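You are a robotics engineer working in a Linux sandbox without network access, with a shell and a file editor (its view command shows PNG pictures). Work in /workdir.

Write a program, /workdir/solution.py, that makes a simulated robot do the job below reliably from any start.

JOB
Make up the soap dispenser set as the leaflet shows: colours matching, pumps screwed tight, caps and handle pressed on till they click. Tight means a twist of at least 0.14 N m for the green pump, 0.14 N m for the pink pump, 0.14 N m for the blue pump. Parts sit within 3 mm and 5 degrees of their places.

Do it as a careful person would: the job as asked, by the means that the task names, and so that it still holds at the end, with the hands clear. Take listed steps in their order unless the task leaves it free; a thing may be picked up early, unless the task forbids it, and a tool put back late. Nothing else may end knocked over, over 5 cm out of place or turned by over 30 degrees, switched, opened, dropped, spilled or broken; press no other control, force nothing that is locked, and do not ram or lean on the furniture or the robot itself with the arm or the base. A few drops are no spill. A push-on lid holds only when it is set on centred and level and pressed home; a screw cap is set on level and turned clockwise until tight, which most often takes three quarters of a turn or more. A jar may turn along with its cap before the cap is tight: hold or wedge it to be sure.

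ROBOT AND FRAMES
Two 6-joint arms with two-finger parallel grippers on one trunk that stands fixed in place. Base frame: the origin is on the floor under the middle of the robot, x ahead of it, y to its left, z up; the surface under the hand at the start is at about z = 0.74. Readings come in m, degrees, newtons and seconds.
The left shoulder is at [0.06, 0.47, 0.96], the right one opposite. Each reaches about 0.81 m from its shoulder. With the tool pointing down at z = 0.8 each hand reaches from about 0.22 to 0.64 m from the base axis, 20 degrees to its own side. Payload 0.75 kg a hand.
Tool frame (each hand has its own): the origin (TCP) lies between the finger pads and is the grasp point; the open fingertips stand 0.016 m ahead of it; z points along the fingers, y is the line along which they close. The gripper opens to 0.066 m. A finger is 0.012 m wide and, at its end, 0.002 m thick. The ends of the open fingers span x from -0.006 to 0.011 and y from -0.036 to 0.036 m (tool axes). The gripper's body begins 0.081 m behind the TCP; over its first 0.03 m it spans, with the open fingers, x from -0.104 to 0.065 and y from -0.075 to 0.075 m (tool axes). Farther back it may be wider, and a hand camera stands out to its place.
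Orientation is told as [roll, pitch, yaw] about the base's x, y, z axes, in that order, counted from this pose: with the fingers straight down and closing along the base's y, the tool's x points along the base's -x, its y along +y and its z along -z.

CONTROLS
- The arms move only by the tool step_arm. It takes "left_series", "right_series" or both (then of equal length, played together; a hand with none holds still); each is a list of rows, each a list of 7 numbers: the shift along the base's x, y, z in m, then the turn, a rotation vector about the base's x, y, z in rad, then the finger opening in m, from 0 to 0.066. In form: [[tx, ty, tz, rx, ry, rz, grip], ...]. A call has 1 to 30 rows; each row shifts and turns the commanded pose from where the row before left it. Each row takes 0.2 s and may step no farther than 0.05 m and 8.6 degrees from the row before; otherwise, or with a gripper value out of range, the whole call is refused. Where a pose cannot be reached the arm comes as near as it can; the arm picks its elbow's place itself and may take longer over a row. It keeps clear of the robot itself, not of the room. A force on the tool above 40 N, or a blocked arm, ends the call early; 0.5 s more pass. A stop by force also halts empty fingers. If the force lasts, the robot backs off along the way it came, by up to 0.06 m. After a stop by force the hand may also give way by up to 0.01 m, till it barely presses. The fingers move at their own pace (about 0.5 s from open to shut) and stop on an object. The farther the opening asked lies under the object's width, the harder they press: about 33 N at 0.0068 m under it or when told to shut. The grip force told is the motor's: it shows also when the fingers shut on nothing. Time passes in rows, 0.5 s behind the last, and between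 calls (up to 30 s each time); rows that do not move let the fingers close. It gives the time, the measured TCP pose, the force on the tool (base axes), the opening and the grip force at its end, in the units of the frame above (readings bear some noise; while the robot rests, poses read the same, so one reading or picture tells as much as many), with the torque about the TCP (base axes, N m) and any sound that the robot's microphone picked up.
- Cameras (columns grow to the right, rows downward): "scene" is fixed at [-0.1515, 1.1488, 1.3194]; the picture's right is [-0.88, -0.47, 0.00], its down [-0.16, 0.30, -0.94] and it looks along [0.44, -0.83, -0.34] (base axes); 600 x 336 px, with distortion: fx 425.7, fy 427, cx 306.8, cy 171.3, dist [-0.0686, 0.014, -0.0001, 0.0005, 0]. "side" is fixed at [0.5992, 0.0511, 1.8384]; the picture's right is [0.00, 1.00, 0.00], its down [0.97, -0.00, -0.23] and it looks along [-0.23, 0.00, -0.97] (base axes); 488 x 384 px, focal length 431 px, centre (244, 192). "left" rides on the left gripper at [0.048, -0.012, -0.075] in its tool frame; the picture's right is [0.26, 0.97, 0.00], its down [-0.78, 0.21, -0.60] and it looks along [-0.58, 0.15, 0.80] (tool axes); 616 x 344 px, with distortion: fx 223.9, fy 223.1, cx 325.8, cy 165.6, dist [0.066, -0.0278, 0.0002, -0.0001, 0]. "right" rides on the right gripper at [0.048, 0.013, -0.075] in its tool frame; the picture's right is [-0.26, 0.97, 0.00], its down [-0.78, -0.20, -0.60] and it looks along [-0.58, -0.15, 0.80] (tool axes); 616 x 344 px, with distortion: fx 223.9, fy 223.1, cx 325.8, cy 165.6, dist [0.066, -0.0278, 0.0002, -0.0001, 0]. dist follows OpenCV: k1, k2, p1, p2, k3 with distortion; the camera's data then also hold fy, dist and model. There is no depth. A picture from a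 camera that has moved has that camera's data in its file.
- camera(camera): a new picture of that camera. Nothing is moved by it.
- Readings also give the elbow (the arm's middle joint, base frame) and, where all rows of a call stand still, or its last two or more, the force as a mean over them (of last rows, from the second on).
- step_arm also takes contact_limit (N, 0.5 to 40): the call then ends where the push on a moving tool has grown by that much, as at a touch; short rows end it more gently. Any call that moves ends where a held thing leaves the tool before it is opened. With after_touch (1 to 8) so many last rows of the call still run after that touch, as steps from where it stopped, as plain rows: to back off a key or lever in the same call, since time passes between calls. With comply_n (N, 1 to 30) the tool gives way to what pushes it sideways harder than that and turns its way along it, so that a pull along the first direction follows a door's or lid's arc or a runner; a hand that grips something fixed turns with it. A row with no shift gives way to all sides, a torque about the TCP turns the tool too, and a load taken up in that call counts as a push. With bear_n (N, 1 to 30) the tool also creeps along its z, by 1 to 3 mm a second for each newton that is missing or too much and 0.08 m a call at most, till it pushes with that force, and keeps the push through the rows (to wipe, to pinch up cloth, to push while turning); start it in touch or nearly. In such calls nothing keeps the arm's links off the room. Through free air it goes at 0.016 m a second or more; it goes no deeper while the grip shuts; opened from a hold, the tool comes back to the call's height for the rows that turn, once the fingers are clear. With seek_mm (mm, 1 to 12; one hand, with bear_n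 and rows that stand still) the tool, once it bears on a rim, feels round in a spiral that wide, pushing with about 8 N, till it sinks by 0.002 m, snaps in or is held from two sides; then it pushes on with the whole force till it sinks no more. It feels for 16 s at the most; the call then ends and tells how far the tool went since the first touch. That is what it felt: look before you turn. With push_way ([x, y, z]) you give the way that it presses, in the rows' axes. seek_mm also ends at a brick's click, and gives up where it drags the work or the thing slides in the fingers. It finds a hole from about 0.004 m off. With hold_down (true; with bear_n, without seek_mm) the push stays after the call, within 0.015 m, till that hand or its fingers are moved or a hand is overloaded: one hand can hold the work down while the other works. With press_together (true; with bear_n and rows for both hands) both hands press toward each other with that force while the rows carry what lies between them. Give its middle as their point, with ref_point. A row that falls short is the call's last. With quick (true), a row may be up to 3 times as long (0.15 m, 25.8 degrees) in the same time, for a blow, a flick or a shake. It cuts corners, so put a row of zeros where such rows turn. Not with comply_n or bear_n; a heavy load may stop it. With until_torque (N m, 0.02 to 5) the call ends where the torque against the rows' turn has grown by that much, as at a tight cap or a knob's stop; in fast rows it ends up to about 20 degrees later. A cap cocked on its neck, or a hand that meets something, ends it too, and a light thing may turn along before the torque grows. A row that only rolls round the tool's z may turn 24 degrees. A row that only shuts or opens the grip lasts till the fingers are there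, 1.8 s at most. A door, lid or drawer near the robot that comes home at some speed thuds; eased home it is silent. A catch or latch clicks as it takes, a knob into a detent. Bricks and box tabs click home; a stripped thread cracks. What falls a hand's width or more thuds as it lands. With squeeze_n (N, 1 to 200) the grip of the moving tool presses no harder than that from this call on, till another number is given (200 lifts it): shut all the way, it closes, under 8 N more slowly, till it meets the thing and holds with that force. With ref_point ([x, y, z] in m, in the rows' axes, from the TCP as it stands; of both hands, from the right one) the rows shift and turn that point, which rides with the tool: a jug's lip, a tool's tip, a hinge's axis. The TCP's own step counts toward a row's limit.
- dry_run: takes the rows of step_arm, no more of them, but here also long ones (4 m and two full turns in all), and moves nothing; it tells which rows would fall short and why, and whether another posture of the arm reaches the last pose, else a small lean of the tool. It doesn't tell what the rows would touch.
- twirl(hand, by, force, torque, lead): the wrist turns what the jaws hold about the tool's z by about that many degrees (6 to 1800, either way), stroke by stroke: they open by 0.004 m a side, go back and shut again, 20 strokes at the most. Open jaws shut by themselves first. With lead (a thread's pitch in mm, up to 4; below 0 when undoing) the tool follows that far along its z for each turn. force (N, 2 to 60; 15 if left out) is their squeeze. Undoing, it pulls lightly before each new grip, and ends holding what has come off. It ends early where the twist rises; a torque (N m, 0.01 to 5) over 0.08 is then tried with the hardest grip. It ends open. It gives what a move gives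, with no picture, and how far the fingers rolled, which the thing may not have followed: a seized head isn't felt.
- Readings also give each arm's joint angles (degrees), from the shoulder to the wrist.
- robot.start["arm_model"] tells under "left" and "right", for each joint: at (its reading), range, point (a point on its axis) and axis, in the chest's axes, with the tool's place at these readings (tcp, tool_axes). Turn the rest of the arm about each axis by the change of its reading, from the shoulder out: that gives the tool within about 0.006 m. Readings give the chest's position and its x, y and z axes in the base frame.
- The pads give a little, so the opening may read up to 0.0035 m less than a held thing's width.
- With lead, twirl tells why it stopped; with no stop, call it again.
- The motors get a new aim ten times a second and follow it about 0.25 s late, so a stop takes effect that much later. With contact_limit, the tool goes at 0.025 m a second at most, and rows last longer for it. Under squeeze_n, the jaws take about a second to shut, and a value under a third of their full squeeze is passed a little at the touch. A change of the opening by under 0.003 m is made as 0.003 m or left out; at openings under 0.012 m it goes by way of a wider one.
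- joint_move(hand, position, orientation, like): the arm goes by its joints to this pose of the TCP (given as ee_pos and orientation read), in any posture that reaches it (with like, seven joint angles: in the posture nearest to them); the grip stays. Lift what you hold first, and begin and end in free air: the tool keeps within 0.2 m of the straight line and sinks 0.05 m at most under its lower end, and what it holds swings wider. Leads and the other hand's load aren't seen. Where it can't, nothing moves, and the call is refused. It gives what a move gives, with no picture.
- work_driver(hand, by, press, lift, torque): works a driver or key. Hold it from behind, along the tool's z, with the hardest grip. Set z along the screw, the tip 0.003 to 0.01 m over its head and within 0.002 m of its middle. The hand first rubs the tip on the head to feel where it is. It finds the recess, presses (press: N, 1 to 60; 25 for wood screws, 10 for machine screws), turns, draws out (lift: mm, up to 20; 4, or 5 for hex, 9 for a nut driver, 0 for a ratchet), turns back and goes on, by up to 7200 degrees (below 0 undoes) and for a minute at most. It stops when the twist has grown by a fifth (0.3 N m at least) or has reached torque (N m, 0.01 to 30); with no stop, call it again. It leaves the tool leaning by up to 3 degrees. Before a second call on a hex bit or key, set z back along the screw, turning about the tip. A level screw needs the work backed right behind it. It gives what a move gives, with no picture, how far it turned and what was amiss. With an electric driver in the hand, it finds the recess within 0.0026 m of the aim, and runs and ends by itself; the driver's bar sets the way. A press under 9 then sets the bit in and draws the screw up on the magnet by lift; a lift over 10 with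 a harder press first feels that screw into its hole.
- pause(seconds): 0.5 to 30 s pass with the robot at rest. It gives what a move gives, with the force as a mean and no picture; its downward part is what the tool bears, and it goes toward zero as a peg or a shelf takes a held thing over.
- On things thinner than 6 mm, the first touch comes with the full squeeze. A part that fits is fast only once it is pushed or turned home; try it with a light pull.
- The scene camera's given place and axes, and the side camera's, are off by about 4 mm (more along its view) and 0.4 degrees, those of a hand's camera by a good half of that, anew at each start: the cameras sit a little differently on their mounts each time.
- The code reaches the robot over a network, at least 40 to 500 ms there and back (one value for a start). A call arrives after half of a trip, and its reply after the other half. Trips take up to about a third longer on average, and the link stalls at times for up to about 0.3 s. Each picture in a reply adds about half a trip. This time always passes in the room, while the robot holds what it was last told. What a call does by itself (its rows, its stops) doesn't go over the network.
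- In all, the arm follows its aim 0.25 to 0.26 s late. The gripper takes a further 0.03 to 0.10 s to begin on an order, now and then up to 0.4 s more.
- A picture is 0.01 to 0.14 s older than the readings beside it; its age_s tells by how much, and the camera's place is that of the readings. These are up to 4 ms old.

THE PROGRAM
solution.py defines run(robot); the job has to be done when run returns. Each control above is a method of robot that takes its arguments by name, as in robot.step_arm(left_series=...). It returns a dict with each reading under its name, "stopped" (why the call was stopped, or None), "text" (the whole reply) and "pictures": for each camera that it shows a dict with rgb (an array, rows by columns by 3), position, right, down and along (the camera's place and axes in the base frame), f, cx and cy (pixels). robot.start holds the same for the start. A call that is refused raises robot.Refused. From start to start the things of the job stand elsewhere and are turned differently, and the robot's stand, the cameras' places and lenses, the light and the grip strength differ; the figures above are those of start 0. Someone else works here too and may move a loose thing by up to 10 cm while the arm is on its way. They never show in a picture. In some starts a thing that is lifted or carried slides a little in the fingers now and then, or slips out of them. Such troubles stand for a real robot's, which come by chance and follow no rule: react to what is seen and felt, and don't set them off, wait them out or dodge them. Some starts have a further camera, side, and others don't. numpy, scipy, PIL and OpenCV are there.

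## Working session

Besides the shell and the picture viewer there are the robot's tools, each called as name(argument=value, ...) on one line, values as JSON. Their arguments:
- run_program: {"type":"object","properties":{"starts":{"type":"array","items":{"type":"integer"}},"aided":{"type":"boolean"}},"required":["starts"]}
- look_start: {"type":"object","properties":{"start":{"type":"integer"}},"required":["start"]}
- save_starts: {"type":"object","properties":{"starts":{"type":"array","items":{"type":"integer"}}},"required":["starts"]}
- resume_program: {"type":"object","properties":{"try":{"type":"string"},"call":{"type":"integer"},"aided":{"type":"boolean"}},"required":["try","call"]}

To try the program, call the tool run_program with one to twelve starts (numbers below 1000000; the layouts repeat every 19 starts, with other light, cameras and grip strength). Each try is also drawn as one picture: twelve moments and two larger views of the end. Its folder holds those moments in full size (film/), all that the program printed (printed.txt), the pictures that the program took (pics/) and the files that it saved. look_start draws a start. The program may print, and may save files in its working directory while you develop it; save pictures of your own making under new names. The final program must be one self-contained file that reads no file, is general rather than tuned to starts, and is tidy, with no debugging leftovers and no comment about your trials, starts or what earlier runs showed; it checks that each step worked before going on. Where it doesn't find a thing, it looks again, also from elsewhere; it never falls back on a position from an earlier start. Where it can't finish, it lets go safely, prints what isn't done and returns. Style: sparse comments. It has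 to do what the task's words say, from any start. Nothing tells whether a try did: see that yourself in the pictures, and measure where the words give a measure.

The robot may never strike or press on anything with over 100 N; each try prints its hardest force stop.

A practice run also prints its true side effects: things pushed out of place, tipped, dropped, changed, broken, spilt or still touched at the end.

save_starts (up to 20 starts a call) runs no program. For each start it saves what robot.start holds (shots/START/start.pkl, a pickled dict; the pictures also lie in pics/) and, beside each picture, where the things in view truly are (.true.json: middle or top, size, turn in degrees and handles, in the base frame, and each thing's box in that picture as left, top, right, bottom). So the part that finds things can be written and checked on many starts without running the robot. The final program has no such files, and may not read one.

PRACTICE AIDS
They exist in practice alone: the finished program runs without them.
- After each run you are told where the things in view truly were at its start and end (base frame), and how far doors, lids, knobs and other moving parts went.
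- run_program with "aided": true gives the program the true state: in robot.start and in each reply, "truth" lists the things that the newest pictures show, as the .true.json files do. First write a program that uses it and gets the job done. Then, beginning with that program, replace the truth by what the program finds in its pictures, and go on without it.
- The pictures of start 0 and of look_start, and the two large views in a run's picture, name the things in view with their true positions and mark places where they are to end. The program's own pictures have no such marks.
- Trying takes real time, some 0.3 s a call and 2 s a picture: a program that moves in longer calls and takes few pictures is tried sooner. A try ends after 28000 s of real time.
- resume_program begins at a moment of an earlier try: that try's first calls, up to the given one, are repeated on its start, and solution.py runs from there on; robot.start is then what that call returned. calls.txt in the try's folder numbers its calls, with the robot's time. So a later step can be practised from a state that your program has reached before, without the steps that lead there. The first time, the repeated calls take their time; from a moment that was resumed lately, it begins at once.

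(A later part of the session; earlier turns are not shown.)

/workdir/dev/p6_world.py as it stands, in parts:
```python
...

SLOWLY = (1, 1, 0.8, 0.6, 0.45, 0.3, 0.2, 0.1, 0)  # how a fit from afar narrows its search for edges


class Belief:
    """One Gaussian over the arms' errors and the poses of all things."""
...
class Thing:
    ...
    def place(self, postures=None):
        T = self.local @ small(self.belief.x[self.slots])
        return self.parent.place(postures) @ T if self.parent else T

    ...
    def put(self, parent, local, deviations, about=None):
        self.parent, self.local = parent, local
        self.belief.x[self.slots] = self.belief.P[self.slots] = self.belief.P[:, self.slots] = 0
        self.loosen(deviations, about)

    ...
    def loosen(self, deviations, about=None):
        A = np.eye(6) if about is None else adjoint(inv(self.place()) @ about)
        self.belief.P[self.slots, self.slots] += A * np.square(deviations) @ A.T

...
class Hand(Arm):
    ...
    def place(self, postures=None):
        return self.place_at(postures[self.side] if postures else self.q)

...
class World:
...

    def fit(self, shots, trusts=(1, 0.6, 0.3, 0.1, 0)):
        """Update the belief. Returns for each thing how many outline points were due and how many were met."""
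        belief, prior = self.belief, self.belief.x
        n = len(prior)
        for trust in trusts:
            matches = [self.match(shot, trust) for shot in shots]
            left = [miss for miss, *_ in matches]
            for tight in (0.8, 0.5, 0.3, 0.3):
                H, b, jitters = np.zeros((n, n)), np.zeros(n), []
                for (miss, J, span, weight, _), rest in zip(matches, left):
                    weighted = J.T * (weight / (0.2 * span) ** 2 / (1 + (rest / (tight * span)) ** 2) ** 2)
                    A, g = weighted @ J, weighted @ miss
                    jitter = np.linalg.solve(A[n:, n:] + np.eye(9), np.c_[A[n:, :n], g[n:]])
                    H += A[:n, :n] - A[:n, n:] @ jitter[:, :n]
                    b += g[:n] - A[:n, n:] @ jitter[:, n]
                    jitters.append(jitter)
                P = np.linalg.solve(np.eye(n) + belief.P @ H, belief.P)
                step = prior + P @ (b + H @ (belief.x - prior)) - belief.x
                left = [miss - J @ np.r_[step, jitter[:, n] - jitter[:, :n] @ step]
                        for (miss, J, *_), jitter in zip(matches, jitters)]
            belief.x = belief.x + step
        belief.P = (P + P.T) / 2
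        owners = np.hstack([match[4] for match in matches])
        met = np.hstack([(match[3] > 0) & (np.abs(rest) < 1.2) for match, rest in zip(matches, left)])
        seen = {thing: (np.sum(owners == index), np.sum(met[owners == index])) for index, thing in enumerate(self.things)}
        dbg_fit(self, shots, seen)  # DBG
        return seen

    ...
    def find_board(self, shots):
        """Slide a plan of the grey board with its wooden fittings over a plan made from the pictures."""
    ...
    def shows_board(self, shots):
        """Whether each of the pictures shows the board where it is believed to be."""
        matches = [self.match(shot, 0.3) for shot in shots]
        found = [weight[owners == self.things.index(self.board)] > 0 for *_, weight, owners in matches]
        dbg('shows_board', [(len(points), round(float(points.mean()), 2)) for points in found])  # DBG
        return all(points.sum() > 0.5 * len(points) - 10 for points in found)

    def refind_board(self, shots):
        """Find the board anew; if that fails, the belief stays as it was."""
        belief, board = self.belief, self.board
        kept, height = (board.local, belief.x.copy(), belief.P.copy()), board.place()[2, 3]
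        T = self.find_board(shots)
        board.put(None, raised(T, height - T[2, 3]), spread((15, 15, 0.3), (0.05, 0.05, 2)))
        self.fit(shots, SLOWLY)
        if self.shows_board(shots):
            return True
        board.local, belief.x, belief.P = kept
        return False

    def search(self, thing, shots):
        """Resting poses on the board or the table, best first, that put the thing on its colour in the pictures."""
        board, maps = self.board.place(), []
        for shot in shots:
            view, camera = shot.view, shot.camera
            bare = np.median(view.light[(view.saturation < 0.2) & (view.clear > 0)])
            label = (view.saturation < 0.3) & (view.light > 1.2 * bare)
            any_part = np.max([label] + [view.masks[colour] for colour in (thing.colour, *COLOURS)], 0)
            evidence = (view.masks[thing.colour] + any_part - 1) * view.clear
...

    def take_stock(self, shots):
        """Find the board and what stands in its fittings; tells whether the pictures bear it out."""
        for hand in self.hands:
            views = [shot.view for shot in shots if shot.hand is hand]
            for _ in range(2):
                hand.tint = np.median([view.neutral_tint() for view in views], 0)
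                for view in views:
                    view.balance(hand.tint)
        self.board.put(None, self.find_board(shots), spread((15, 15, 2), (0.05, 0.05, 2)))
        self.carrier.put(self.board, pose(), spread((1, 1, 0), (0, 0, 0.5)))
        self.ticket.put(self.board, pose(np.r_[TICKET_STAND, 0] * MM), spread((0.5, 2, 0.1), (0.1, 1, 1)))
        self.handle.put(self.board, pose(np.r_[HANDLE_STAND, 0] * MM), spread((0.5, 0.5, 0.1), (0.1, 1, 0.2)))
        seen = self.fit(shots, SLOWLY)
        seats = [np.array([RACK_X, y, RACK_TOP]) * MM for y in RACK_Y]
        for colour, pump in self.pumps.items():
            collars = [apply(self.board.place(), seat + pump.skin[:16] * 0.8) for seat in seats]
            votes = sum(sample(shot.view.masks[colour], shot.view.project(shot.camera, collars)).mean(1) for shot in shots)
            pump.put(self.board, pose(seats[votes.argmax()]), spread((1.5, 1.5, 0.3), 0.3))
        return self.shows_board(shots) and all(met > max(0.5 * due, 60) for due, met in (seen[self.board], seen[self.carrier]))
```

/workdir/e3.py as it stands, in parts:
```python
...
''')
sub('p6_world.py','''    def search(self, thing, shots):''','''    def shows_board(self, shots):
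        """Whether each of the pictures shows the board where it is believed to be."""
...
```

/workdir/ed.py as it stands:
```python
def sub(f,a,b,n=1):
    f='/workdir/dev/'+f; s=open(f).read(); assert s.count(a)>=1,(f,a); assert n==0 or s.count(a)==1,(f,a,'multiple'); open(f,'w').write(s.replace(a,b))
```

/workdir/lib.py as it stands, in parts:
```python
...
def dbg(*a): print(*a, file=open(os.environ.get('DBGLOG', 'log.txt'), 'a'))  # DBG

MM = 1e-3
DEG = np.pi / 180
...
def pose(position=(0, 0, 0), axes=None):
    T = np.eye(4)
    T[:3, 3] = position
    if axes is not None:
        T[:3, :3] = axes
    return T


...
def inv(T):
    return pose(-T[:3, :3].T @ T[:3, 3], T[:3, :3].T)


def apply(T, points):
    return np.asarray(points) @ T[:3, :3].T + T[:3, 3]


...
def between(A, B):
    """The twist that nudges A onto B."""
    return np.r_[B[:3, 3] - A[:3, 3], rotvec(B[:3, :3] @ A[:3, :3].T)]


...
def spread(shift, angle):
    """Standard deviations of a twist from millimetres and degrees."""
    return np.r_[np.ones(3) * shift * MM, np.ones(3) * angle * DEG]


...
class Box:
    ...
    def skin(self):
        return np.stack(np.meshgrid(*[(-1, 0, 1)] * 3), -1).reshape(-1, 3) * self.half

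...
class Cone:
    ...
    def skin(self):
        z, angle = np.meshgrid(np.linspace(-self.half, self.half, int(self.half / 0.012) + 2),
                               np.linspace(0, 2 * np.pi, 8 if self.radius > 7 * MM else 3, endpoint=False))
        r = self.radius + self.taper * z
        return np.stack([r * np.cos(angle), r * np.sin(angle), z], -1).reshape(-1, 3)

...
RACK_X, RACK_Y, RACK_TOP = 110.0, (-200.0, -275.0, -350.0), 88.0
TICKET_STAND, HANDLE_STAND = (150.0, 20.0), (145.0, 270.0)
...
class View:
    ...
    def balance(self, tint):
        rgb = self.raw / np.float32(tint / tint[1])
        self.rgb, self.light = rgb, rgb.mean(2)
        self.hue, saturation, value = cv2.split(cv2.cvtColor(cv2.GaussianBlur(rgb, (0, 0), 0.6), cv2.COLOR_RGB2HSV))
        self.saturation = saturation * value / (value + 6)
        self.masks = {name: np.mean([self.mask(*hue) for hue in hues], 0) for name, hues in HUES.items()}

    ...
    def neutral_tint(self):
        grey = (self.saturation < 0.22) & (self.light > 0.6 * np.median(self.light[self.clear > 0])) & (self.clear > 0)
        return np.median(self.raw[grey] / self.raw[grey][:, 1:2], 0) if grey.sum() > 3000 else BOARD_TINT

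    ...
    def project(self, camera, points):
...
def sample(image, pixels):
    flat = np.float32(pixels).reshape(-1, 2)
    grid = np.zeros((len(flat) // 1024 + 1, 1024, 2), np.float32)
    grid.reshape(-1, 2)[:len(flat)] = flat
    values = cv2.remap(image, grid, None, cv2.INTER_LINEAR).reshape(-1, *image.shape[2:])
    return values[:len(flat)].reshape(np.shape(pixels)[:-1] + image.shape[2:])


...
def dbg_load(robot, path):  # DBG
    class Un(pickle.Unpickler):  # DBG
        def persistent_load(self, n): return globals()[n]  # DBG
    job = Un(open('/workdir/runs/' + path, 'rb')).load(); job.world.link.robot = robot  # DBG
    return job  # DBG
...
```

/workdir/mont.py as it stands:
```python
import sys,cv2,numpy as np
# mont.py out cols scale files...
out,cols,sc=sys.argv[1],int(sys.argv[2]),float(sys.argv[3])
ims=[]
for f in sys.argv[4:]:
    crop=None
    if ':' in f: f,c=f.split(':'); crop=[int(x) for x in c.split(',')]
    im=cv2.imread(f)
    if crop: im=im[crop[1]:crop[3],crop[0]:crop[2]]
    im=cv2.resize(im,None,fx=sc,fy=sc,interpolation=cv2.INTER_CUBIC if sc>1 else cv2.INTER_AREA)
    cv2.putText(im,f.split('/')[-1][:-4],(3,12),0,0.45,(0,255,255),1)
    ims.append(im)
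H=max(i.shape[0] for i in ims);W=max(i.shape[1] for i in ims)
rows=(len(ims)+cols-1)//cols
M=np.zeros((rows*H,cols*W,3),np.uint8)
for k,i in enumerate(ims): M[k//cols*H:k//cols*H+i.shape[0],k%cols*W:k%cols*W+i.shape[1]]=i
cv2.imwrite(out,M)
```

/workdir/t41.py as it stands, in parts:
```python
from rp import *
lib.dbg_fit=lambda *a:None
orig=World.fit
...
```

run_program(starts=[200,207,203,206], aided=true)

```text
start 200: the program ran to its end; ended at 1600 s after 629 calls; force stops 0; side effects: none; picture: runs/039_start200/film.png
truly, at the start (base frame, m): green bottle middle [0.337, 0.257, 0.802], turned -52.0 degrees; pink bottle middle [0.413, 0.068, 0.802], turned 91.0 degrees; blue bottle middle [0.355, 0.378, 0.802], turned 33.0 degrees; price ticket middle [0.46, 0.0, 0.77], turned -90.0 degrees; green pump middle [0.42, -0.22, 0.823], turned -90.0 degrees; green cap middle [0.262, -0.191, 0.767], turned -164.0 degrees; pink pump middle [0.42, -0.295, 0.823], turned -90.0 degrees; pink cap middle [0.267, -0.39, 0.767], turned 82.0 degrees; blue pump middle [0.42, -0.37, 0.823], turned -90.0 degrees; blue cap middle [0.524, -0.231, 0.767], turned -89.0 degrees; carrying handle middle [0.455, 0.25, 0.843], turned -90.0 degrees; bottle carrier middle [0.304, -0.02, 0.766], turned -90.0 degrees; pump board middle [0.385, -0.02, 0.788], turned -90.0 degrees
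truly, at the end (base frame, m): green bottle middle [0.309, 0.041, 0.808], turned -90.0 degrees; pink bottle middle [0.307, -0.018, 0.808], turned -93.0 degrees; blue bottle middle [0.303, -0.076, 0.808], turned -94.0 degrees; price ticket middle [0.268, -0.015, 0.776], turned -92.0 degrees; green pump middle [0.309, 0.041, 0.834], turned -77.0 degrees; green cap middle [0.309, 0.041, 0.884], turned -169.0 degrees; pink pump middle [0.307, -0.018, 0.834], turned 132.0 degrees; pink cap middle [0.307, -0.018, 0.884], turned 134.0 degrees; blue pump middle [0.303, -0.076, 0.834], turned -125.0 degrees; blue cap middle [0.303, -0.076, 0.884], turned -68.0 degrees; carrying handle middle [0.306, -0.017, 0.85], turned -92.0 degrees; orange lead middle [0.49, 0.624, 0.743]
The set is made up.

start 207: the program ran to its end; ended at 1434 s after 607 calls; force stops 0; side effects: none; picture: runs/039_start207/film.png
truly, at the start (base frame, m): green bottle middle [0.486, 0.362, 0.802], turned -86.0 degrees; pink bottle middle [0.494, 0.264, 0.802], turned -97.0 degrees; blue bottle middle [0.41, 0.249, 0.802], turned -6.0 degrees; price ticket middle [0.56, 0.1, 0.77], turned -90.0 degrees; green pump middle [0.52, -0.12, 0.823], turned -90.0 degrees; green cap middle [0.346, -0.326, 0.767], turned 176.0 degrees; pink pump middle [0.52, -0.195, 0.823], turned -90.0 degrees; pink cap middle [0.635, -0.166, 0.767], turned -29.0 degrees; blue pump middle [0.52, -0.27, 0.823], turned -90.0 degrees; blue cap middle [0.442, -0.18, 0.767], turned -114.0 degrees; carrying handle middle [0.555, 0.35, 0.843], turned -90.0 degrees; bottle carrier middle [0.404, 0.08, 0.766], turned -90.0 degrees; pump board middle [0.485, 0.08, 0.788], turned -90.0 degrees
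truly, at the end (base frame, m): green bottle middle [0.408, 0.136, 0.808], turned -94.0 degrees; pink bottle middle [0.406, 0.078, 0.808], turned -98.0 degrees; blue bottle middle [0.403, 0.019, 0.808], turned -92.0 degrees; price ticket middle [0.367, 0.079, 0.776], turned -92.0 degrees; green pump middle [0.408, 0.136, 0.834], turned -22.0 degrees; green cap middle [0.408, 0.136, 0.884], turned -7.0 degrees; pink pump middle [0.406, 0.078, 0.834], turned -21.0 degrees; pink cap middle [0.406, 0.078, 0.884], turned -36.0 degrees; blue pump middle [0.403, 0.019, 0.834], turned -131.0 degrees; blue cap middle [0.403, 0.019, 0.884], turned -97.0 degrees; carrying handle middle [0.405, 0.078, 0.85], turned -92.0 degrees
The set is made up.

start 203: the program ran to its end; ended at 1281 s after 529 calls; force stops 0; side effects: none; picture: runs/039_start203/film.png
truly, at the start (base frame, m): green bottle middle [0.399, 0.299, 0.802], turned -12.0 degrees; pink bottle middle [0.379, 0.489, 0.802], turned 145.0 degrees; blue bottle middle [0.523, 0.333, 0.802], turned -160.0 degrees; price ticket middle [0.46, 0.1, 0.77], turned -90.0 degrees; green pump middle [0.42, -0.12, 0.823], turned -90.0 degrees; green cap middle [0.359, -0.293, 0.767], turned -130.0 degrees; pink pump middle [0.42, -0.195, 0.823], turned -90.0 degrees; pink cap middle [0.253, -0.343, 0.767], turned -81.0 degrees; blue pump middle [0.42, -0.27, 0.823], turned -90.0 degrees; blue cap middle [0.521, -0.25, 0.767], turned -82.0 degrees; carrying handle middle [0.455, 0.35, 0.843], turned -90.0 degrees; bottle carrier middle [0.304, 0.08, 0.766], turned -90.0 degrees; pump board middle [0.385, 0.08, 0.788], turned -90.0 degrees; leaflet middle [0.688, 0.014, 0.873], turned -87.0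 degrees
truly, at the end (base frame, m): green bottle middle [0.308, 0.138, 0.808], turned -92.0 degrees; pink bottle middle [0.307, 0.081, 0.808], turned -90.0 degrees; blue bottle middle [0.307, 0.022, 0.808], turned -89.0 degrees; price ticket middle [0.269, 0.081, 0.776], turned -91.0 degrees; green pump middle [0.308, 0.138, 0.834], turned -156.0 degrees; green cap middle [0.308, 0.138, 0.884], turned -31.0 degrees; pink pump middle [0.307, 0.081, 0.834], turned 110.0 degrees; pink cap middle [0.307, 0.081, 0.884], turned -13.0 degrees; blue pump middle [0.307, 0.022, 0.834], turned -154.0 degrees; blue cap middle [0.307, 0.022, 0.884], turned -41.0 degrees; carrying handle middle [0.307, 0.08, 0.85], turned -91.0 degrees
The set is made up.

start 206: the program ran to its end; ended at 1334 s after 589 calls; force stops 0; side effects: none; picture: runs/039_start206/film.png
truly, at the start (base frame, m): green bottle middle [0.365, 0.125, 0.802], turned 150.0 degrees; pink bottle middle [0.391, 0.289, 0.802], turned 155.0 degrees; blue bottle middle [0.262, 0.321, 0.802], turned 102.0 degrees; price ticket middle [0.46, -0.05, 0.77], turned -90.0 degrees; green pump middle [0.42, -0.27, 0.823], turned -90.0 degrees; green cap middle [0.498, -0.421, 0.767], turned -94.0 degrees; pink pump middle [0.42, -0.345, 0.823], turned -90.0 degrees; pink cap middle [0.474, -0.32, 0.767], turned 86.0 degrees; blue pump middle [0.42, -0.42, 0.823], turned -90.0 degrees; blue cap middle [0.384, -0.165, 0.767], turned -91.0 degrees; carrying handle middle [0.455, 0.2, 0.843], turned -90.0 degrees; bottle carrier middle [0.304, -0.07, 0.766], turned -90.0 degrees; pump board middle [0.385, -0.07, 0.788], turned -90.0 degrees
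truly, at the end (base frame, m): green bottle middle [0.31, -0.011, 0.808], turned -94.0 degrees; pink bottle middle [0.307, -0.07, 0.808], turned -92.0 degrees; blue bottle middle [0.305, -0.128, 0.808], turned -92.0 degrees; price ticket middle [0.27, -0.068, 0.776], turned -92.0 degrees; green pump middle [0.31, -0.011, 0.834], turned 72.0 degrees; green cap middle [0.31, -0.011, 0.884], turned -24.0 degrees; pink pump middle [0.307, -0.07, 0.834], turned 77.0 degrees; pink cap middle [0.307, -0.07, 0.884], turned -35.0 degrees; blue pump middle [0.305, -0.128, 0.834], turned 163.0 degrees; blue cap middle [0.305, -0.128, 0.884], turned 139.0 degrees; carrying handle middle [0.308, -0.07, 0.85], turned -92.0 degrees; orange lead middle [0.49, 0.574, 0.743]
The set is made up.
```

```bash
cd /workdir && python3 ck.py runs/039_*; for s in 200 207 203 206; do echo == $s; grep -E "shows_board|BOARD|MISSING|TROUBLE|drag" runs/039_start$s/log.txt | cut -c1-200; done; cat t52.py
```

```text
039_start200 tilts {} labels [2, -1, -2] fmax 33 clicks 4
    wedge T8/13 T32/13 T6/224 F65/225 F125/224 T134/224 T19/329 F78/329 F137/329 F163/329 | final [13, 225, 329]
     pink cap | MISSING pink cap
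     pink cap |    ! 473 ["right hand out of reach, approached as far as the arm can: row 15 (row 15: the arm would meet the robot's body; short by 0.005 m and 0.0 degrees)"]
     pink cap | MISSING pink cap
039_start203 tilts {} labels [-1, 1, 2] fmax 30 clicks 4
    wedge T22/297 T48/297 T-9/199 T-7/199 T-2/295 T3/295 | final [296, 200, 295]
039_start206 tilts {} labels [-2, 0, 0] fmax 32 clicks 4
    wedge T-15/166 F45/166 F105/167 F164/166 T-8/170 T0/170 T-10/254 T-8/255 | final [166, 169, 255]
     pink bottle | TROUBLE 64 the pink bottle does not go in
     green pump | TROUBLE 140 the green pump does not go in
039_start207 tilts {} labels [-2, -6, 0] fmax 33 clicks 4
    wedge T-9/71 T31/71 F23/77 F83/77 F143/77 F23/77 F83/77 T101/78 F159/77 T-10/321 T-8/321 | final [72, 77, 321]
     pink pump | TROUBLE 272 the pink pump is not tight
== 200
shows_board [(103, 0.08), (71, 0.08), (42, 0.26), (160, 0.89), (79, 0.89), (104, 0.88)]
shows_board [(105, 0.1), (72, 0.1), (42, 0.26), (161, 0.89), (79, 0.9), (105, 0.89)]
shows_board [(67, 0.94), (41, 0.93), (44, 0.89), (131, 0.92), (52, 0.94), (36, 0.92), (154, 0.9), (79, 0.94), (106, 0.89), (164, 0.92), (120, 0.94), (89, 0.94)]
MISSING pink cap
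shows_board [(85, 0.89), (46, 0.89), (48, 0.92), (171, 0.86), (53, 0.91), (111, 0.95)]
MISSING pink cap
shows_board [(85, 0.89), (47, 0.89), (47, 0.91), (166, 0.87), (52, 0.94), (111, 0.96)]
== 207
shows_board [(95, 0.85), (96, 0.84), (89, 0.83), (137, 0.94), (118, 0.93), (61, 0.92)]
TROUBLE 272 the pink pump is not tight
== 203
shows_board [(94, 0.84), (68, 0.93), (82, 0.91), (133, 0.98), (31, 1.0), (95, 0.96)]
== 206
shows_board [(84, 0.89), (40, 0.95), (55, 0.78), (140, 0.91), (51, 1.0), (111, 0.97)]
TROUBLE 64 the pink bottle does not go in
TROUBLE 140 the green pump does not go in
import pickle,sys,numpy as np,re
for run in sys.argv[1:]:
    L=open(run+'/log.txt').read().split('\n')
    cks=[(int(l.split()[-4]),' '.join(l.split()[1:-4])) for l in L if l.startswith('CHECKPOINT')]
    est=[]; last=None
    for l in L:
        if l.startswith('label'): last=l.split()[1:3]
        if l.startswith('CHECKPOINT') and last: est.append(last); last=None
    f=open(run+'/trace.pkl','rb'); tr={}; at={}
    while 1:
        try: n,name,a,r=pickle.load(f)
        except EOFError: break
        tr.update({t['name']:t for t in r.get('truth') or []})
        if 'bottle carrier' in tr: at[n]=[round((tr[c+' bottle']['yaw']-tr['bottle carrier']['yaw']+180)%360-180) if c+' bottle' in tr else 0 for c in('green','pink','blue')]
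    k={s:n for n,s in cks}
    if 'handle' not in k: continue
    print(run[5:],*[f"| est {est[i][0]}({est[i][1]}) true {at[k[s]][i]} precap {at[k['green cap']][i]} postcap {at[k['ticket']][i]} end {at[n][i]}" for i,s in enumerate(('pink pump','blue pump','green cap'))])
```

```bash
cd /workdir && ls runs/038_start200/film runs/039_start200/film; python3 - <<'E'
from PIL import Image, ImageChops
import glob
fs=sorted(glob.glob('runs/038_start200/film/*')); a,b=Image.open(fs[0]).convert('RGB'),Image.open(fs[-1]).convert('RGB')
gs=sorted(glob.glob('runs/039_start200/film/*')); c,d=Image.open(gs[0]).convert('RGB'),Image.open(gs[1]).convert('RGB')
W,H=a.size
m=Image.new('RGB',(2*W,2*H)); m.paste(b,(0,0)); m.paste(ImageChops.difference(a,b).point(lambda v:v*4),(W,0)); m.paste(d,(0,H)); m.paste(ImageChops.difference(c,d).point(lambda v:v*4),(W,H)); m.save('m1.png')
E
python3 t52.py runs/039_*; ls runs/039_start200/ov | head -30; head -40 runs/039_start200/log.txt | cut -c1-200
```

```text
runs/038_start200/film:
00_0s.png
01_27s.png
02_69s.png
03_125s.png
04_194s.png
05_255s.png
06_333s.png
07_418s.png
08_540s.png
09_743s.png
10_970s.png
11_1198s.png

runs/039_start200/film:
00_0s.png
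01_41s.png
02_85s.png
03_181s.png
04_260s.png
05_369s.png
06_513s.png
07_721s.png
08_945s.png
09_1168s.png
10_1373s.png
11_1600s.png
039_start200 | est 0(2) true 2 precap 2 postcap 2 end 2 | est 0(2) true 1 precap 0 postcap 0 end -1 | est -2(1) true -2 precap -2 postcap -2 end -2
039_start203 | est 2(3) true 1 precap 1 postcap -1 end -1 | est 0(2) true 1 precap 1 postcap 1 end 1 | est 1(2) true 2 precap 2 postcap 2 end 2
039_start206 | est -1(2) true -2 precap -2 postcap -2 end -2 | est 0(2) true 0 precap 1 postcap 0 end 0 | est 0(1) true 0 precap 0 postcap 0 end 0
039_start207 | est 2(2) true 2 precap 2 postcap -2 end -2 | est -1(2) true 1 precap 1 postcap -6 end -6 | est -1(2) true 0 precap 0 postcap 0 end 0
0004l.jpg
0006l.jpg
0008l.jpg
0010r.jpg
0012r.jpg
0014r.jpg
0016l.jpg
0018l.jpg
0020l.jpg
0022r.jpg
0024r.jpg
0026r.jpg
0028l.jpg
0030l.jpg
0032l.jpg
0034l.jpg
0036l.jpg
0038l.jpg
0040r.jpg
0042r.jpg
0044r.jpg
0046r.jpg
0048r.jpg
0050r.jpg
0052l.jpg
0061l.jpg
0062r.jpg
0076l.jpg
0078l.jpg
0091l.jpg
travel left 1 23 [ 300.  500. 1100.] [ 0.2  -0.6  -2.3  -0.06  0.31 -0.13]
travel right 1 26 [ 300. -500. 1100.] [-0.4   0.1  -2.7  -0.06  0.56 -0.05]
travel left 1 24 [ 345.71  128.31 1080.77] [ 0.79  0.79 -0.57  0.5   0.03  0.37]
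travel left 1 9 [ 491.86  245.02 1066.85] [-0.06 -0.52  0.05 -0.03 -0.29 -0.19]
travel left 1 17 [ 284.18  342.02 1080.77] [ 1.41 -0.41  0.23  0.06 -0.29 -0.09]
travel right 1 24 [ 342.17 -128.25 1083.82] [ 0.23 -0.26 -0.22 -0.06 -0.06  0.02]
travel right 1 9 [ 488.38 -243.49 1069.57] [ 1.02  0.39 -1.27 -0.43 -0.01  0.19]
travel right 1 17 [ 281.15 -340.19 1083.82] [ 0.04  0.79  0.78 -0.21 -0.26  0.05]
fit 14 ['l', 'l', 'l', 'r', 'r', 'r'] boar:317/589 carr:210/397 tick:2/40 hand:33/365
shows_board [(103, 0.08), (71, 0.08), (42, 0.26), (160, 0.89), (79, 0.89), (104, 0.88)]
travel left 1 17 [ 345.71  128.31 1080.77] [-0.21  0.09  0.23 -0.1  -0.08  0.09]
travel left 1 9 [ 491.86  245.02 1066.85] [-0.06  1.08  1.15 -0.16  0.06 -0.13]
travel left 1 17 [ 284.18  342.02 1080.77] [ 1.71 -1.11  0.53  0.17 -0.1   0.11]
travel right 1 17 [ 342.17 -128.25 1083.82] [-0.77 -0.85  0.88  0.18 -0.17 -0.05]
travel right 1 9 [ 488.38 -243.49 1069.57] [ 1.42  0.29 -0.47  0.05  0.14 -0.06]
travel right 1 17 [ 281.15 -340.19 1083.82] [ 0.54  0.69  0.78 -0.08 -0.34  0.23]
fit 26 ['l', 'l', 'l', 'r', 'r', 'r'] boar:321/596 carr:210/395 tick:3/40 hand:35/363
shows_board [(105, 0.1), (72, 0.1), (42, 0.26), (161, 0.89), (79, 0.9), (105, 0.89)]
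travel left 1 17 [ 345.71  128.31 1080.77] [ 0.39 -0.11 -0.17  0.   -0.01  0.23]
travel left 1 9 [ 491.86  245.02 1066.85] [ 0.43 -1.02  0.25  0.02 -0.17 -0.1 ]
travel left 1 17 [ 284.18  342.02 1080.77] [ 0.21  0.08  0.73 -0.26 -0.11 -0.17]
travel left 1 14 [ 273.57  174.02 1089.61] [-0.37  1.98 -0.91  0.23  0.35  0.04]
travel left 1 15 [ 431.69  265.71 1080.77] [ 0.71 -1.21 -0.27  0.22  0.14 -0.04]
travel left 1 19 [ 404.18  512.02 1080.77] [-0.09 -1.02  1.23  0.01 -0.19  0.28]
travel right 1 17 [ 342.17 -128.25 1083.82] [ 0.93 -0.85  0.38  0.17  0.22 -0.4 ]
travel right 1 9 [ 488.38 -243.49 1069.57] [-0.08 -0.21  0.63  0.15 -0.18 -0.09]
travel right 1 17 [ 281.15 -340.19 1083.82] [ 0.34  1.89  0.28  0.19 -0.31  0.5 ]
travel right 1 14 [ 270.41 -174.96 1092.91] [ 0.39 -0.44 -0.61 -0.57  0.26 -0.2 ]
travel right 1 15 [ 431.75 -262.17 1083.82] [-0.25 -0.33 -0.22 -0.21  0.18 -0.  ]
travel right 1 19 [ 401.15 -510.19 1083.82] [ 0.44  0.49  0.18 -0.04 -0.18 -0.23]
fit 50 ['l', 'l', 'l', 'l', 'l', 'l', 'r', 'r', 'r', 'r', 'r', 'r'] boar:965/1172 carr:519/542 tick:37/83 hand:406/583
shows_board [(67, 0.94), (41, 0.93), (44, 0.89), (131, 0.92), (52, 0.94), (36, 0.92), (154, 0.9), (79, 0.94), (106, 0.89), (164, 0.92), (120, 0.94), (89, 0.94)]
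search green bottle [(0.62, -50.0, 275.0, 25.0, 90), (0.58, -47.0, 298.0, 25.0, 90), (0.57, -35.0, 315.0, 25.0, 90)]
fit 50 ['l', 'l', 'l', 'l', 'l', 'l', 'r', 'r', 'r', 'r', 'r', 'r'] boar:959/1083 carr:521/542 tick:36/83 hand:404/583 grbo:19/127 grpu:85/109 pipu:143/168 blpu:160/195
fit 50 ['l', 'l', 'l', 'l', 'l', 'l', 'r', 'r', 'r', 'r', 'r', 'r'] boar:959/1083 carr:520/542 tick:36/83 hand:403/583 grbo:135/146 grpu:85/109 pipu:143/168 blpu:160/195
search pink bottle [(0.9, 145.0, 170.0, 25.0, 90), (0.83, 145.0, 20.0, 25.0, 90), (0.83, 23.0, 57.0, 25.0, 90)]
fit 50 ['l', 'l', 'l', 'l', 'l', 'l', 'r', 'r', 'r', 'r', 'r', 'r'] boar:953/1063 carr:520/542 tick:36/82 hand:402/582 grbo:134/146 pibo:62/234 grpu:85/109 pipu:143/168 blpu:160/195
fit 50 ['l', 'l', 'l', 'l', 'l', 'l', 'r', 'r', 'r', 'r', 'r', 'r'] boar:947/1064 carr:520/542 tick:24/40 hand:403/583 grbo:134/146 pibo:57/252 grpu:85/109 pipu:143/168 blpu:160/195
fit 50 ['l', 'l', 'l', 'l', 'l', 'l', 'r', 'r', 'r', 'r', 'r', 'r'] boar:959/1080 carr:482/500 tick:36/82 hand:403/583 grbo:134/146 pibo:46/229 grpu:85/109 pipu:143/168 blpu:160/195
fit 50 ['l', 'l', 'l', 'l', 'l', 'l', 'r', 'r', 'r', 'r', 'r', 'r'] boar:959/1081 carr:490/508 tick:36/81 hand:403/583 grbo:134/146 pibo:43/240 grpu:85/109 pipu:143/168 blpu:160/195
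```

View /workdir/m1.png

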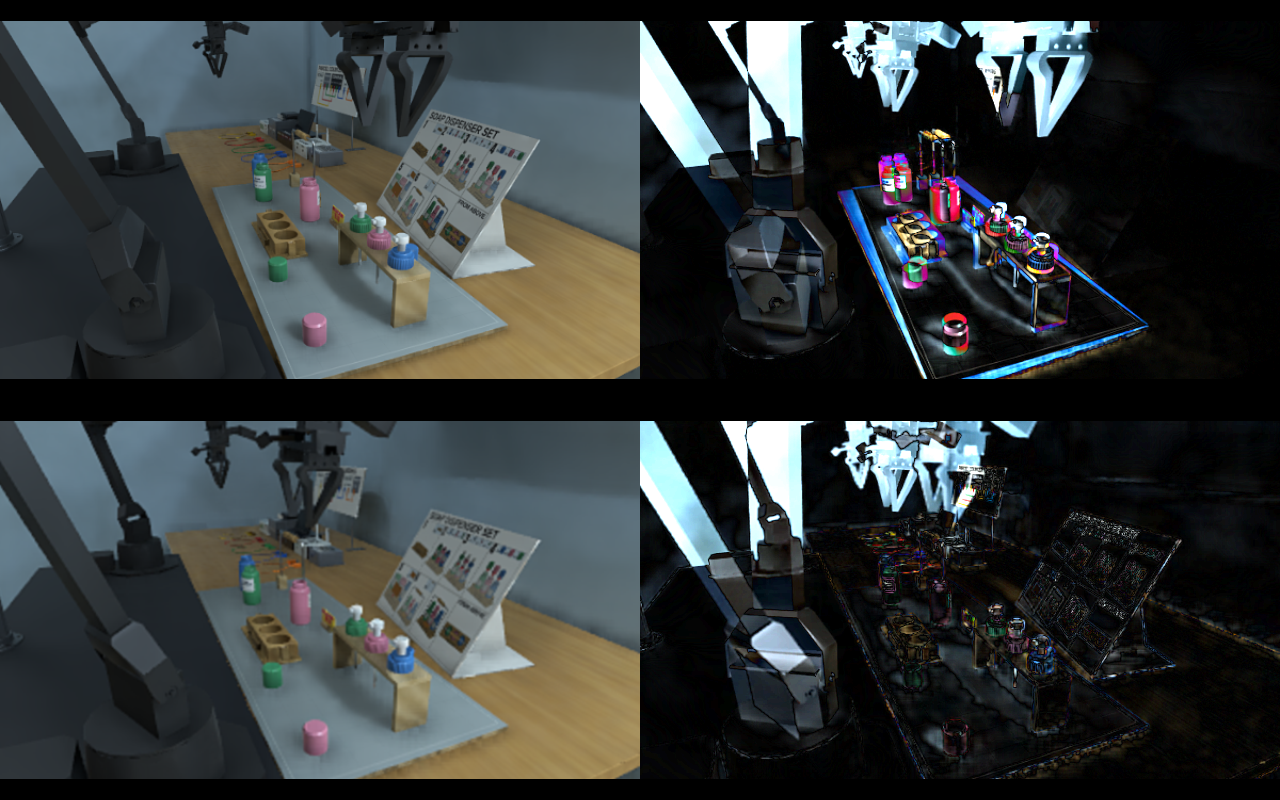

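```bash
cd /workdir && python3 - <<'E'
from PIL import Image, ImageChops
import glob
fs=[Image.open(f).convert('RGB') for f in sorted(glob.glob('runs/038_start200/film/*'))]
W,H=fs[0].size
m=Image.new('RGB',(2*W,2*H))
m.paste(fs[1],(0,0))
for i,p in zip(range(3),((W,0),(0,H),(W,H))): m.paste(ImageChops.difference(fs[i],fs[i+1]).point(lambda v:v*4),p)
m.save('m1.png')
E
head -20 runs/038_start200/calls.txt | cut -c1-120; python3 mont.py m2.png 2 0.55 runs/039_start200/ov/00{04l,06l,08l,28l}.jpg; cat t25.py
```

```text
1 6.0 s step_arm
2 12.3 s step_arm
3 18.2 s step_arm
4 18.5 s camera
5 21.7 s step_arm
6 22.1 s camera
7 26.8 s step_arm
8 27.1 s camera
9 33.2 s step_arm
10 33.6 s camera
11 36.7 s step_arm
12 37.1 s camera
13 41.8 s step_arm
14 42.2 s camera
15 51.2 s step_arm
16 51.6 s camera
17 69.2 s step_arm
18 69.5 s camera
19 85.2 s step_arm
20 85.6 s camera
# replay the survey of a recorded run with the present code
import os,sys; os.environ['DBGLOG']='/tmp/dbg.txt'
from lib import *
import lib
os.makedirs('/tmp/rp',exist_ok=True); os.chdir('/tmp/rp')
class R:
    Refused=KeyError
    def __init__(s,run): s.f=open(f'/workdir/runs/{run}/trace.pkl','rb'); s.start=pickle.load(s.f)[3]
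    def nxt(s,name):
        n,nm,a,r=pickle.load(s.f); assert nm==name,(n,nm,name); return r
    def step_arm(s,**k): return s.nxt('step_arm')
    def camera(s,**k): return s.nxt('camera')
for run in sys.argv[1:]:
    os.system('rm -f /tmp/rp/trace.pkl'); t=time.time()
    w=World(Link(R(run))); job=Job(w); S=[]; sh=w.shoot
    w.shoot=lambda h: (S.append(sh(h)),S[-1])[1]
    job.survey(); print(run,round(time.time()-t),[(t.name,round(lean(t.place())/DEG)) for t in w.things if lean(t.place())>.05])
    for th in (w.carrier,w.handle,w.ticket,w.pumps['pink']):
        T=th.place(); t=time.time(); ok=w.locate(th,S,[T] if th is not w.carrier else [])
        print('  ',th.name,ok,ok and between(T,th.place())/spread(1,1),round(time.time()-t))
```

View /workdir/m1.png

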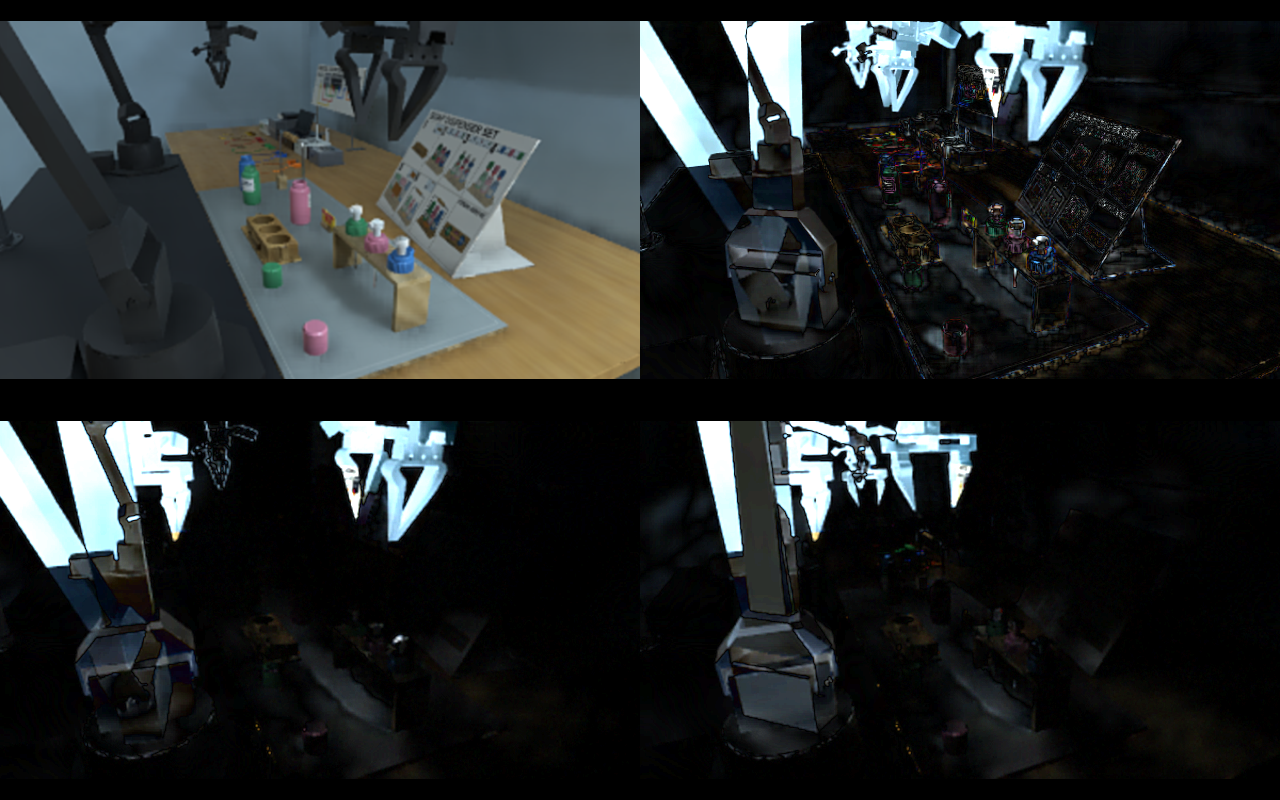

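View /workdir/m2.png

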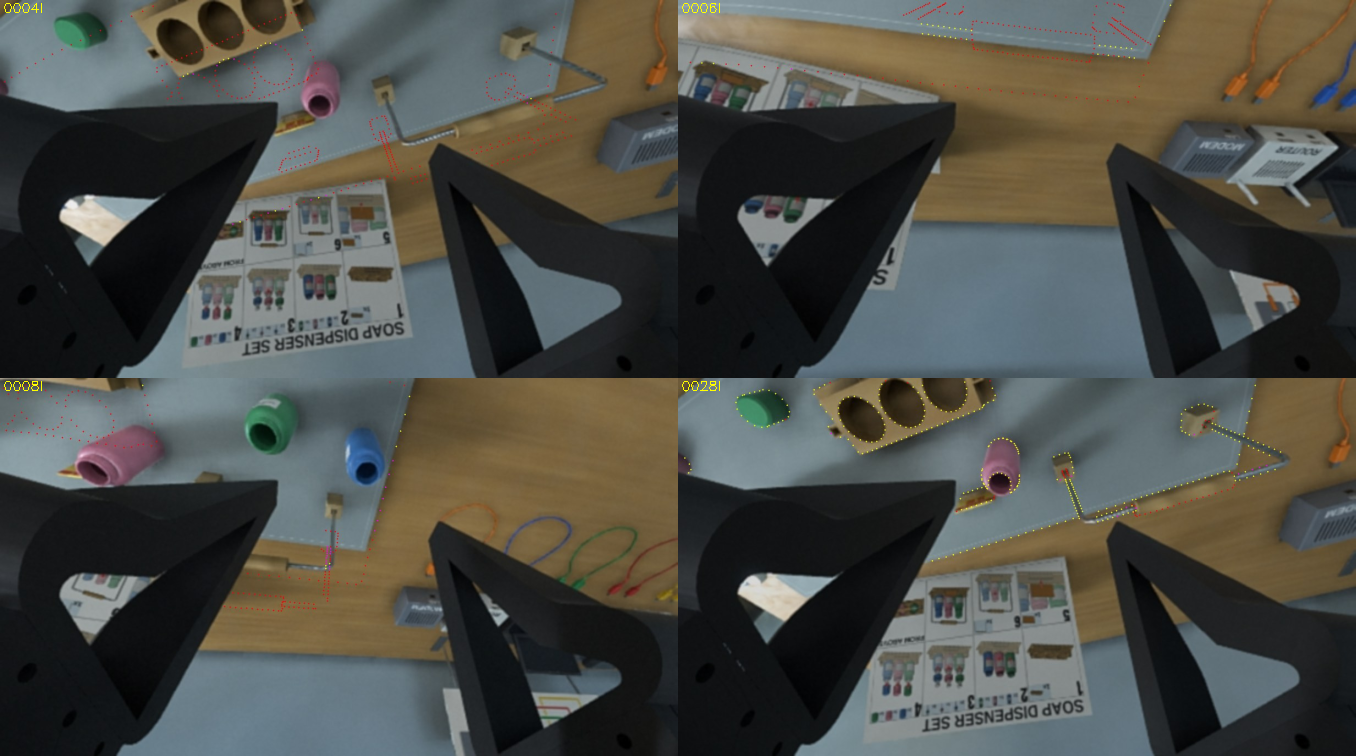

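```bash
cd /workdir && python3 - <<'E'
from PIL import Image, ImageChops
import glob, numpy as np
names=sorted(glob.glob('runs/038_start200/film/*'))
fs=[np.asarray(Image.open(f).convert('RGB'),float) for f in names]
for n,a,b in zip(names[1:],fs,fs[1:]): print(n[-12:], round(np.abs(a-b)[315:360,295:340].mean(),1), round(np.abs(a-b)[205:260,235:305].mean(),1))
E
cat off.py; python3 - <<'E'
import glob,os
os.environ['DBGLOG']='/tmp/dbg.txt'
from lib import *
import lib
rows=[]
for r in sorted(glob.glob('runs/03[0269]_*')):
    cks=sorted(glob.glob(r+'/ck_*.pkl'),key=lambda s:int(s.split('_')[-1][:-4]))
    try: job=dbg_load(None,cks[-1][5:])
    except Exception as e: print(r,e); continue
    for h in job.world.hands: rows.append((r[5:],h.side,h.belief.x[h.joint_slots]/DEG))
X=np.array([r[2] for r in rows]); print(X.std(0),np.abs(X).max(0),len(X))
pitch=X[:,1]-X[:,2]-X[:,3]
for r in rows:
    if '200' in r[0] or np.abs(r[2]).max()>4.5: print(r)
E
```

```text
m/01_27s.png 5.7 5.9
m/02_69s.png 2.9 2.7
/03_125s.png 3.2 2.7
/04_194s.png 15.9 22.3
/05_255s.png 0.2 0.9
/06_333s.png 0.8 19.6
/07_418s.png 1.6 18.8
/08_540s.png 2.2 1.7
/09_743s.png 1.9 1.5
/10_970s.png 0.9 0.8
11_1198s.png 4.9 5.5
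import os; os.environ['DBGLOG']='/tmp/dbg.txt'
from lib import *
import lib
def load(p): return lib.dbg_load(None,p)
def shots(m,run):
    w=m.world; f=open(f'runs/{run}/trace.pkl','rb')
    while 1:
        try: n,name,args,rep=pickle.load(f)
        except EOFError: return
        w.link.read.update(rep); w.link.calls=n
        if name=='camera':
            h=w.hands[args['camera']=='right']; yield Shot(h,rep['pictures'][h.side],w.hands),{t['name']:t for t in rep.get('truth') or []}
[0.84 0.31 0.26 2.4  1.46 2.03] [1.94 0.76 0.59 5.33 3.56 6.51] 80
('030_start62', 'left', array([-1.92, -0.  ,  0.14,  5.33, -1.91, -1.3 ]))
('032_start63', 'left', array([ 0.07,  0.21, -0.15, -3.68, -2.57, -6.51]))
('032_start81', 'left', array([-1.94, -0.02,  0.09,  5.32, -1.89, -1.35]))
('032_start86', 'left', array([-1.9 , -0.28, -0.57,  5.26, -1.53,  2.32]))
('032_start86', 'right', array([-1.9 ,  0.06,  0.28,  4.76,  1.45,  0.34]))
('036_start119', 'left', array([-1.92,  0.02,  0.16,  5.33, -1.92, -1.43]))
('039_start200', 'left', array([-1.87, -0.27, -0.59,  5.24, -1.51,  2.23]))
('039_start200', 'right', array([-1.87,  0.15,  0.22,  4.78,  1.49,  0.19]))
```

```bash
cd /workdir; python3 - <<'E'
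from ed import sub
sub('p6_world.py','''    def fit(self, shots, trusts=(1, 0.6, 0.3, 0.1, 0)):
        """Update the belief. Returns for each thing how many outline points were due and how many were met."""
        belief, prior = self.belief, self.belief.x
        n = len(prior)
''','''    def fit(self, shots, trusts=(1, 0.6, 0.3, 0.1, 0), head_start=0.0):
        """Update the belief. Returns for each thing how many outline points were due and how many were met."""
        belief, prior, n = self.belief, self.belief.x, len(self.belief.x)
        belief.x = prior + head_start
''')
s=open('dev/p6_world.py').read()
a=s.index('    def refind_board'); b=s.index('    def search')
s=s[:a]+'''    def fit_board(self, shots):
        """Fit from where these pictures show the board, however far off that is; tells whether they bear it out."""
        head_start = np.zeros_like(self.belief.x)
        head_start[self.board.slots] = between(pose(), inv(self.board.place()) @ self.find_board(shots))
        due, met = self.fit(shots, (1, 1, 0.8, 0.6, 0.45, 0.3, 0.2, 0.1, 0), head_start)[self.board]
        dbg('fit_board', due, met)  # DBG
        return met > max(0.6 * due, 40)

    def refind_board(self, shots):
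        """Find the board anew; if that fails, the belief stays as it was."""
        kept = self.belief.x, self.belief.P.copy()
        self.board.loosen(spread((60, 60, 0), (0, 0, 8)))
        if self.fit_board(shots) and self.shows_board(shots):
            return True
        self.belief.x, self.belief.P = kept
        return False

'''+s[b:]
a=s.index('    def take_stock')
s=s[:a]+'''    def take_stock(self, shots):
        """Find the board and what stands in its fittings; tells whether the pictures bear it out."""
        by_hand = {hand: list(own) for hand, own in itertools.groupby(shots, lambda shot: shot.hand)}
        for (hand, own), _ in itertools.product(by_hand.items(), range(2)):
            hand.tint = np.median([shot.view.neutral_tint() for shot in own], 0)
            for shot in own:
                shot.view.balance(hand.tint)
        self.board.put(None, self.find_board(shots), spread((60, 60, 2), (0.05, 0.05, 8)))
        self.carrier.put(self.board, pose(), spread((1, 1, 0), (0, 0, 0.5)))
        self.ticket.put(self.board, pose(np.r_[TICKET_STAND, 0] * MM), spread((0.5, 2, 0.1), (0.1, 1, 1)))
        self.handle.put(self.board, pose(np.r_[HANDLE_STAND, 0] * MM), spread((0.5, 0.5, 0.1), (0.1, 1, 0.2)))
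        fitted = [self.fit_board(own) for own in by_hand.values()]
        seats = [np.array([RACK_X, y, RACK_TOP]) * MM for y in RACK_Y]
        for colour, pump in self.pumps.items():
            collars = [apply(self.board.place(), seat + pump.skin[:16] * 0.8) for seat in seats]
            votes = sum(sample(shot.view.masks[colour], shot.view.project(shot.camera, collars)).mean(1) for shot in shots)
            pump.put(self.board, pose(seats[votes.argmax()]), spread((1.5, 1.5, 0.3), 0.3))
        return all(fitted) and self.shows_board(shots)
'''
s=s.replace('''SLOWLY = (1, 1, 0.8, 0.6, 0.45, 0.3, 0.2, 0.1, 0)  # how a fit from afar narrows its search for edges


''','')
s=s.replace("round(float(points.mean()), 2)","int(points.sum())")
open('dev/p6_world.py','w').write(s)
s=open('t60.py').read()
s=s.replace("lib.dbg_fit=","D=[]; lib.dbg=lambda *a: D.append(a)\nlib.dbg_fit=").replace("N[0]=0\n","D.clear()\n").replace("{N[0]}/{e:.0f}\")","/{e:.0f}(\"+','.join('%d'%(100*a[2]/max(a[1],1)) for a in D if a[0]=='fit_board')+')')")
open('t60.py','w').write(s)
E
head -8 dev/p6_world.py; ./build.sh; export OMP_NUM_THREADS=1; (timeout 550 python3 t60.py 0 2 6 > /tmp/a.txt &  timeout 550 python3 t60.py 1 2 6 > /tmp/b.txt; wait); cat /tmp/a.txt /tmp/b.txt
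```

```text
# ---------------------------------------------------------------- what is where

class Belief:
    """One Gaussian over the arms' errors and the poses of all things."""

    def __init__(self):
0 ok/1(78,87) ok/1(78,87) ok/1(78,87) ok/1(79,87) ok/2(79,87) ok/1(78,88) cpu 17
2 ok/1(84,83) ok/1(84,83) ok/1(85,82) ok/1(84,82) ok/1(84,82) ok/2(84,83) cpu 17
4 ok/2(82,85) ok/2(82,85) ok/1(83,84) ok/1(82,85) ok/1(82,85) ok/2(82,85) cpu 17
6 ok/3(77,72) ok/2(77,72) ok/2(77,71) ok/2(77,72) ok/2(77,72) ok/2(77,71) cpu 17
8 ok/2(85,83) ok/3(85,83) ok/2(84,83) ok/2(86,83) ok/2(85,83) ok/1(85,83) cpu 18
10 ok/2(84,81) ok/1(84,83) ok/1(84,83) ok/2(83,82) ok/2(84,82) ok/2(84,81) cpu 17
12 ok/1(83,81) ok/1(84,80) ok/1(83,80) ok/2(83,81) ok/2(83,80) ok/1(84,81) cpu 16
14 ok/2(83,81) ok/2(83,82) ok/2(83,82) ok/2(84,83) ok/2(82,82) ok/2(83,81) cpu 16
16 ok/1(81,85) ok/2(81,86) NO/121(14,79) ok/2(81,85) ok/2(81,85) ok/2(81,85) cpu 17
18 ok/2(84,83) ok/2(84,83) ok/1(84,83) ok/1(85,81) ok/1(84,84) ok/1(84,82) cpu 15
1 ok/2(85,82) ok/1(86,82) ok/1(84,83) ok/1(84,82) ok/2(86,82) ok/3(85,82) cpu 17
3 ok/2(73,79) ok/2(75,79) ok/3(74,78) ok/2(74,79) ok/2(74,80) ok/2(76,79) cpu 16
5 ok/2(82,80) ok/2(83,80) ok/2(82,80) ok/2(83,80) ok/3(80,80) ok/3(82,80) cpu 16
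7 ok/1(77,76) ok/2(77,77) ok/2(77,76) ok/2(75,76) ok/2(78,75) ok/2(78,75) cpu 19
9 ok/1(81,78) ok/2(81,79) ok/2(82,79) ok/1(81,79) ok/1(81,79) ok/4(80,77) cpu 18
11 ok/1(87,82) ok/2(87,83) ok/3(87,82) ok/2(87,82) ok/2(86,82) ok/2(88,83) cpu 18
13 ok/2(80,90) ok/2(81,89) ok/3(80,91) ok/1(81,90) ok/2(80,90) ok/2(81,89) cpu 16
15 ok/2(82,80) ok/2(82,81) ok/3(81,80) NO/115(13,78) ok/2(82,80) ok/2(82,80) cpu 16
17 ok/3(78,86) ok/2(79,86) ok/2(77,86) ok/2(79,86) ok/2(79,86) ok/2(79,86) cpu 17
```

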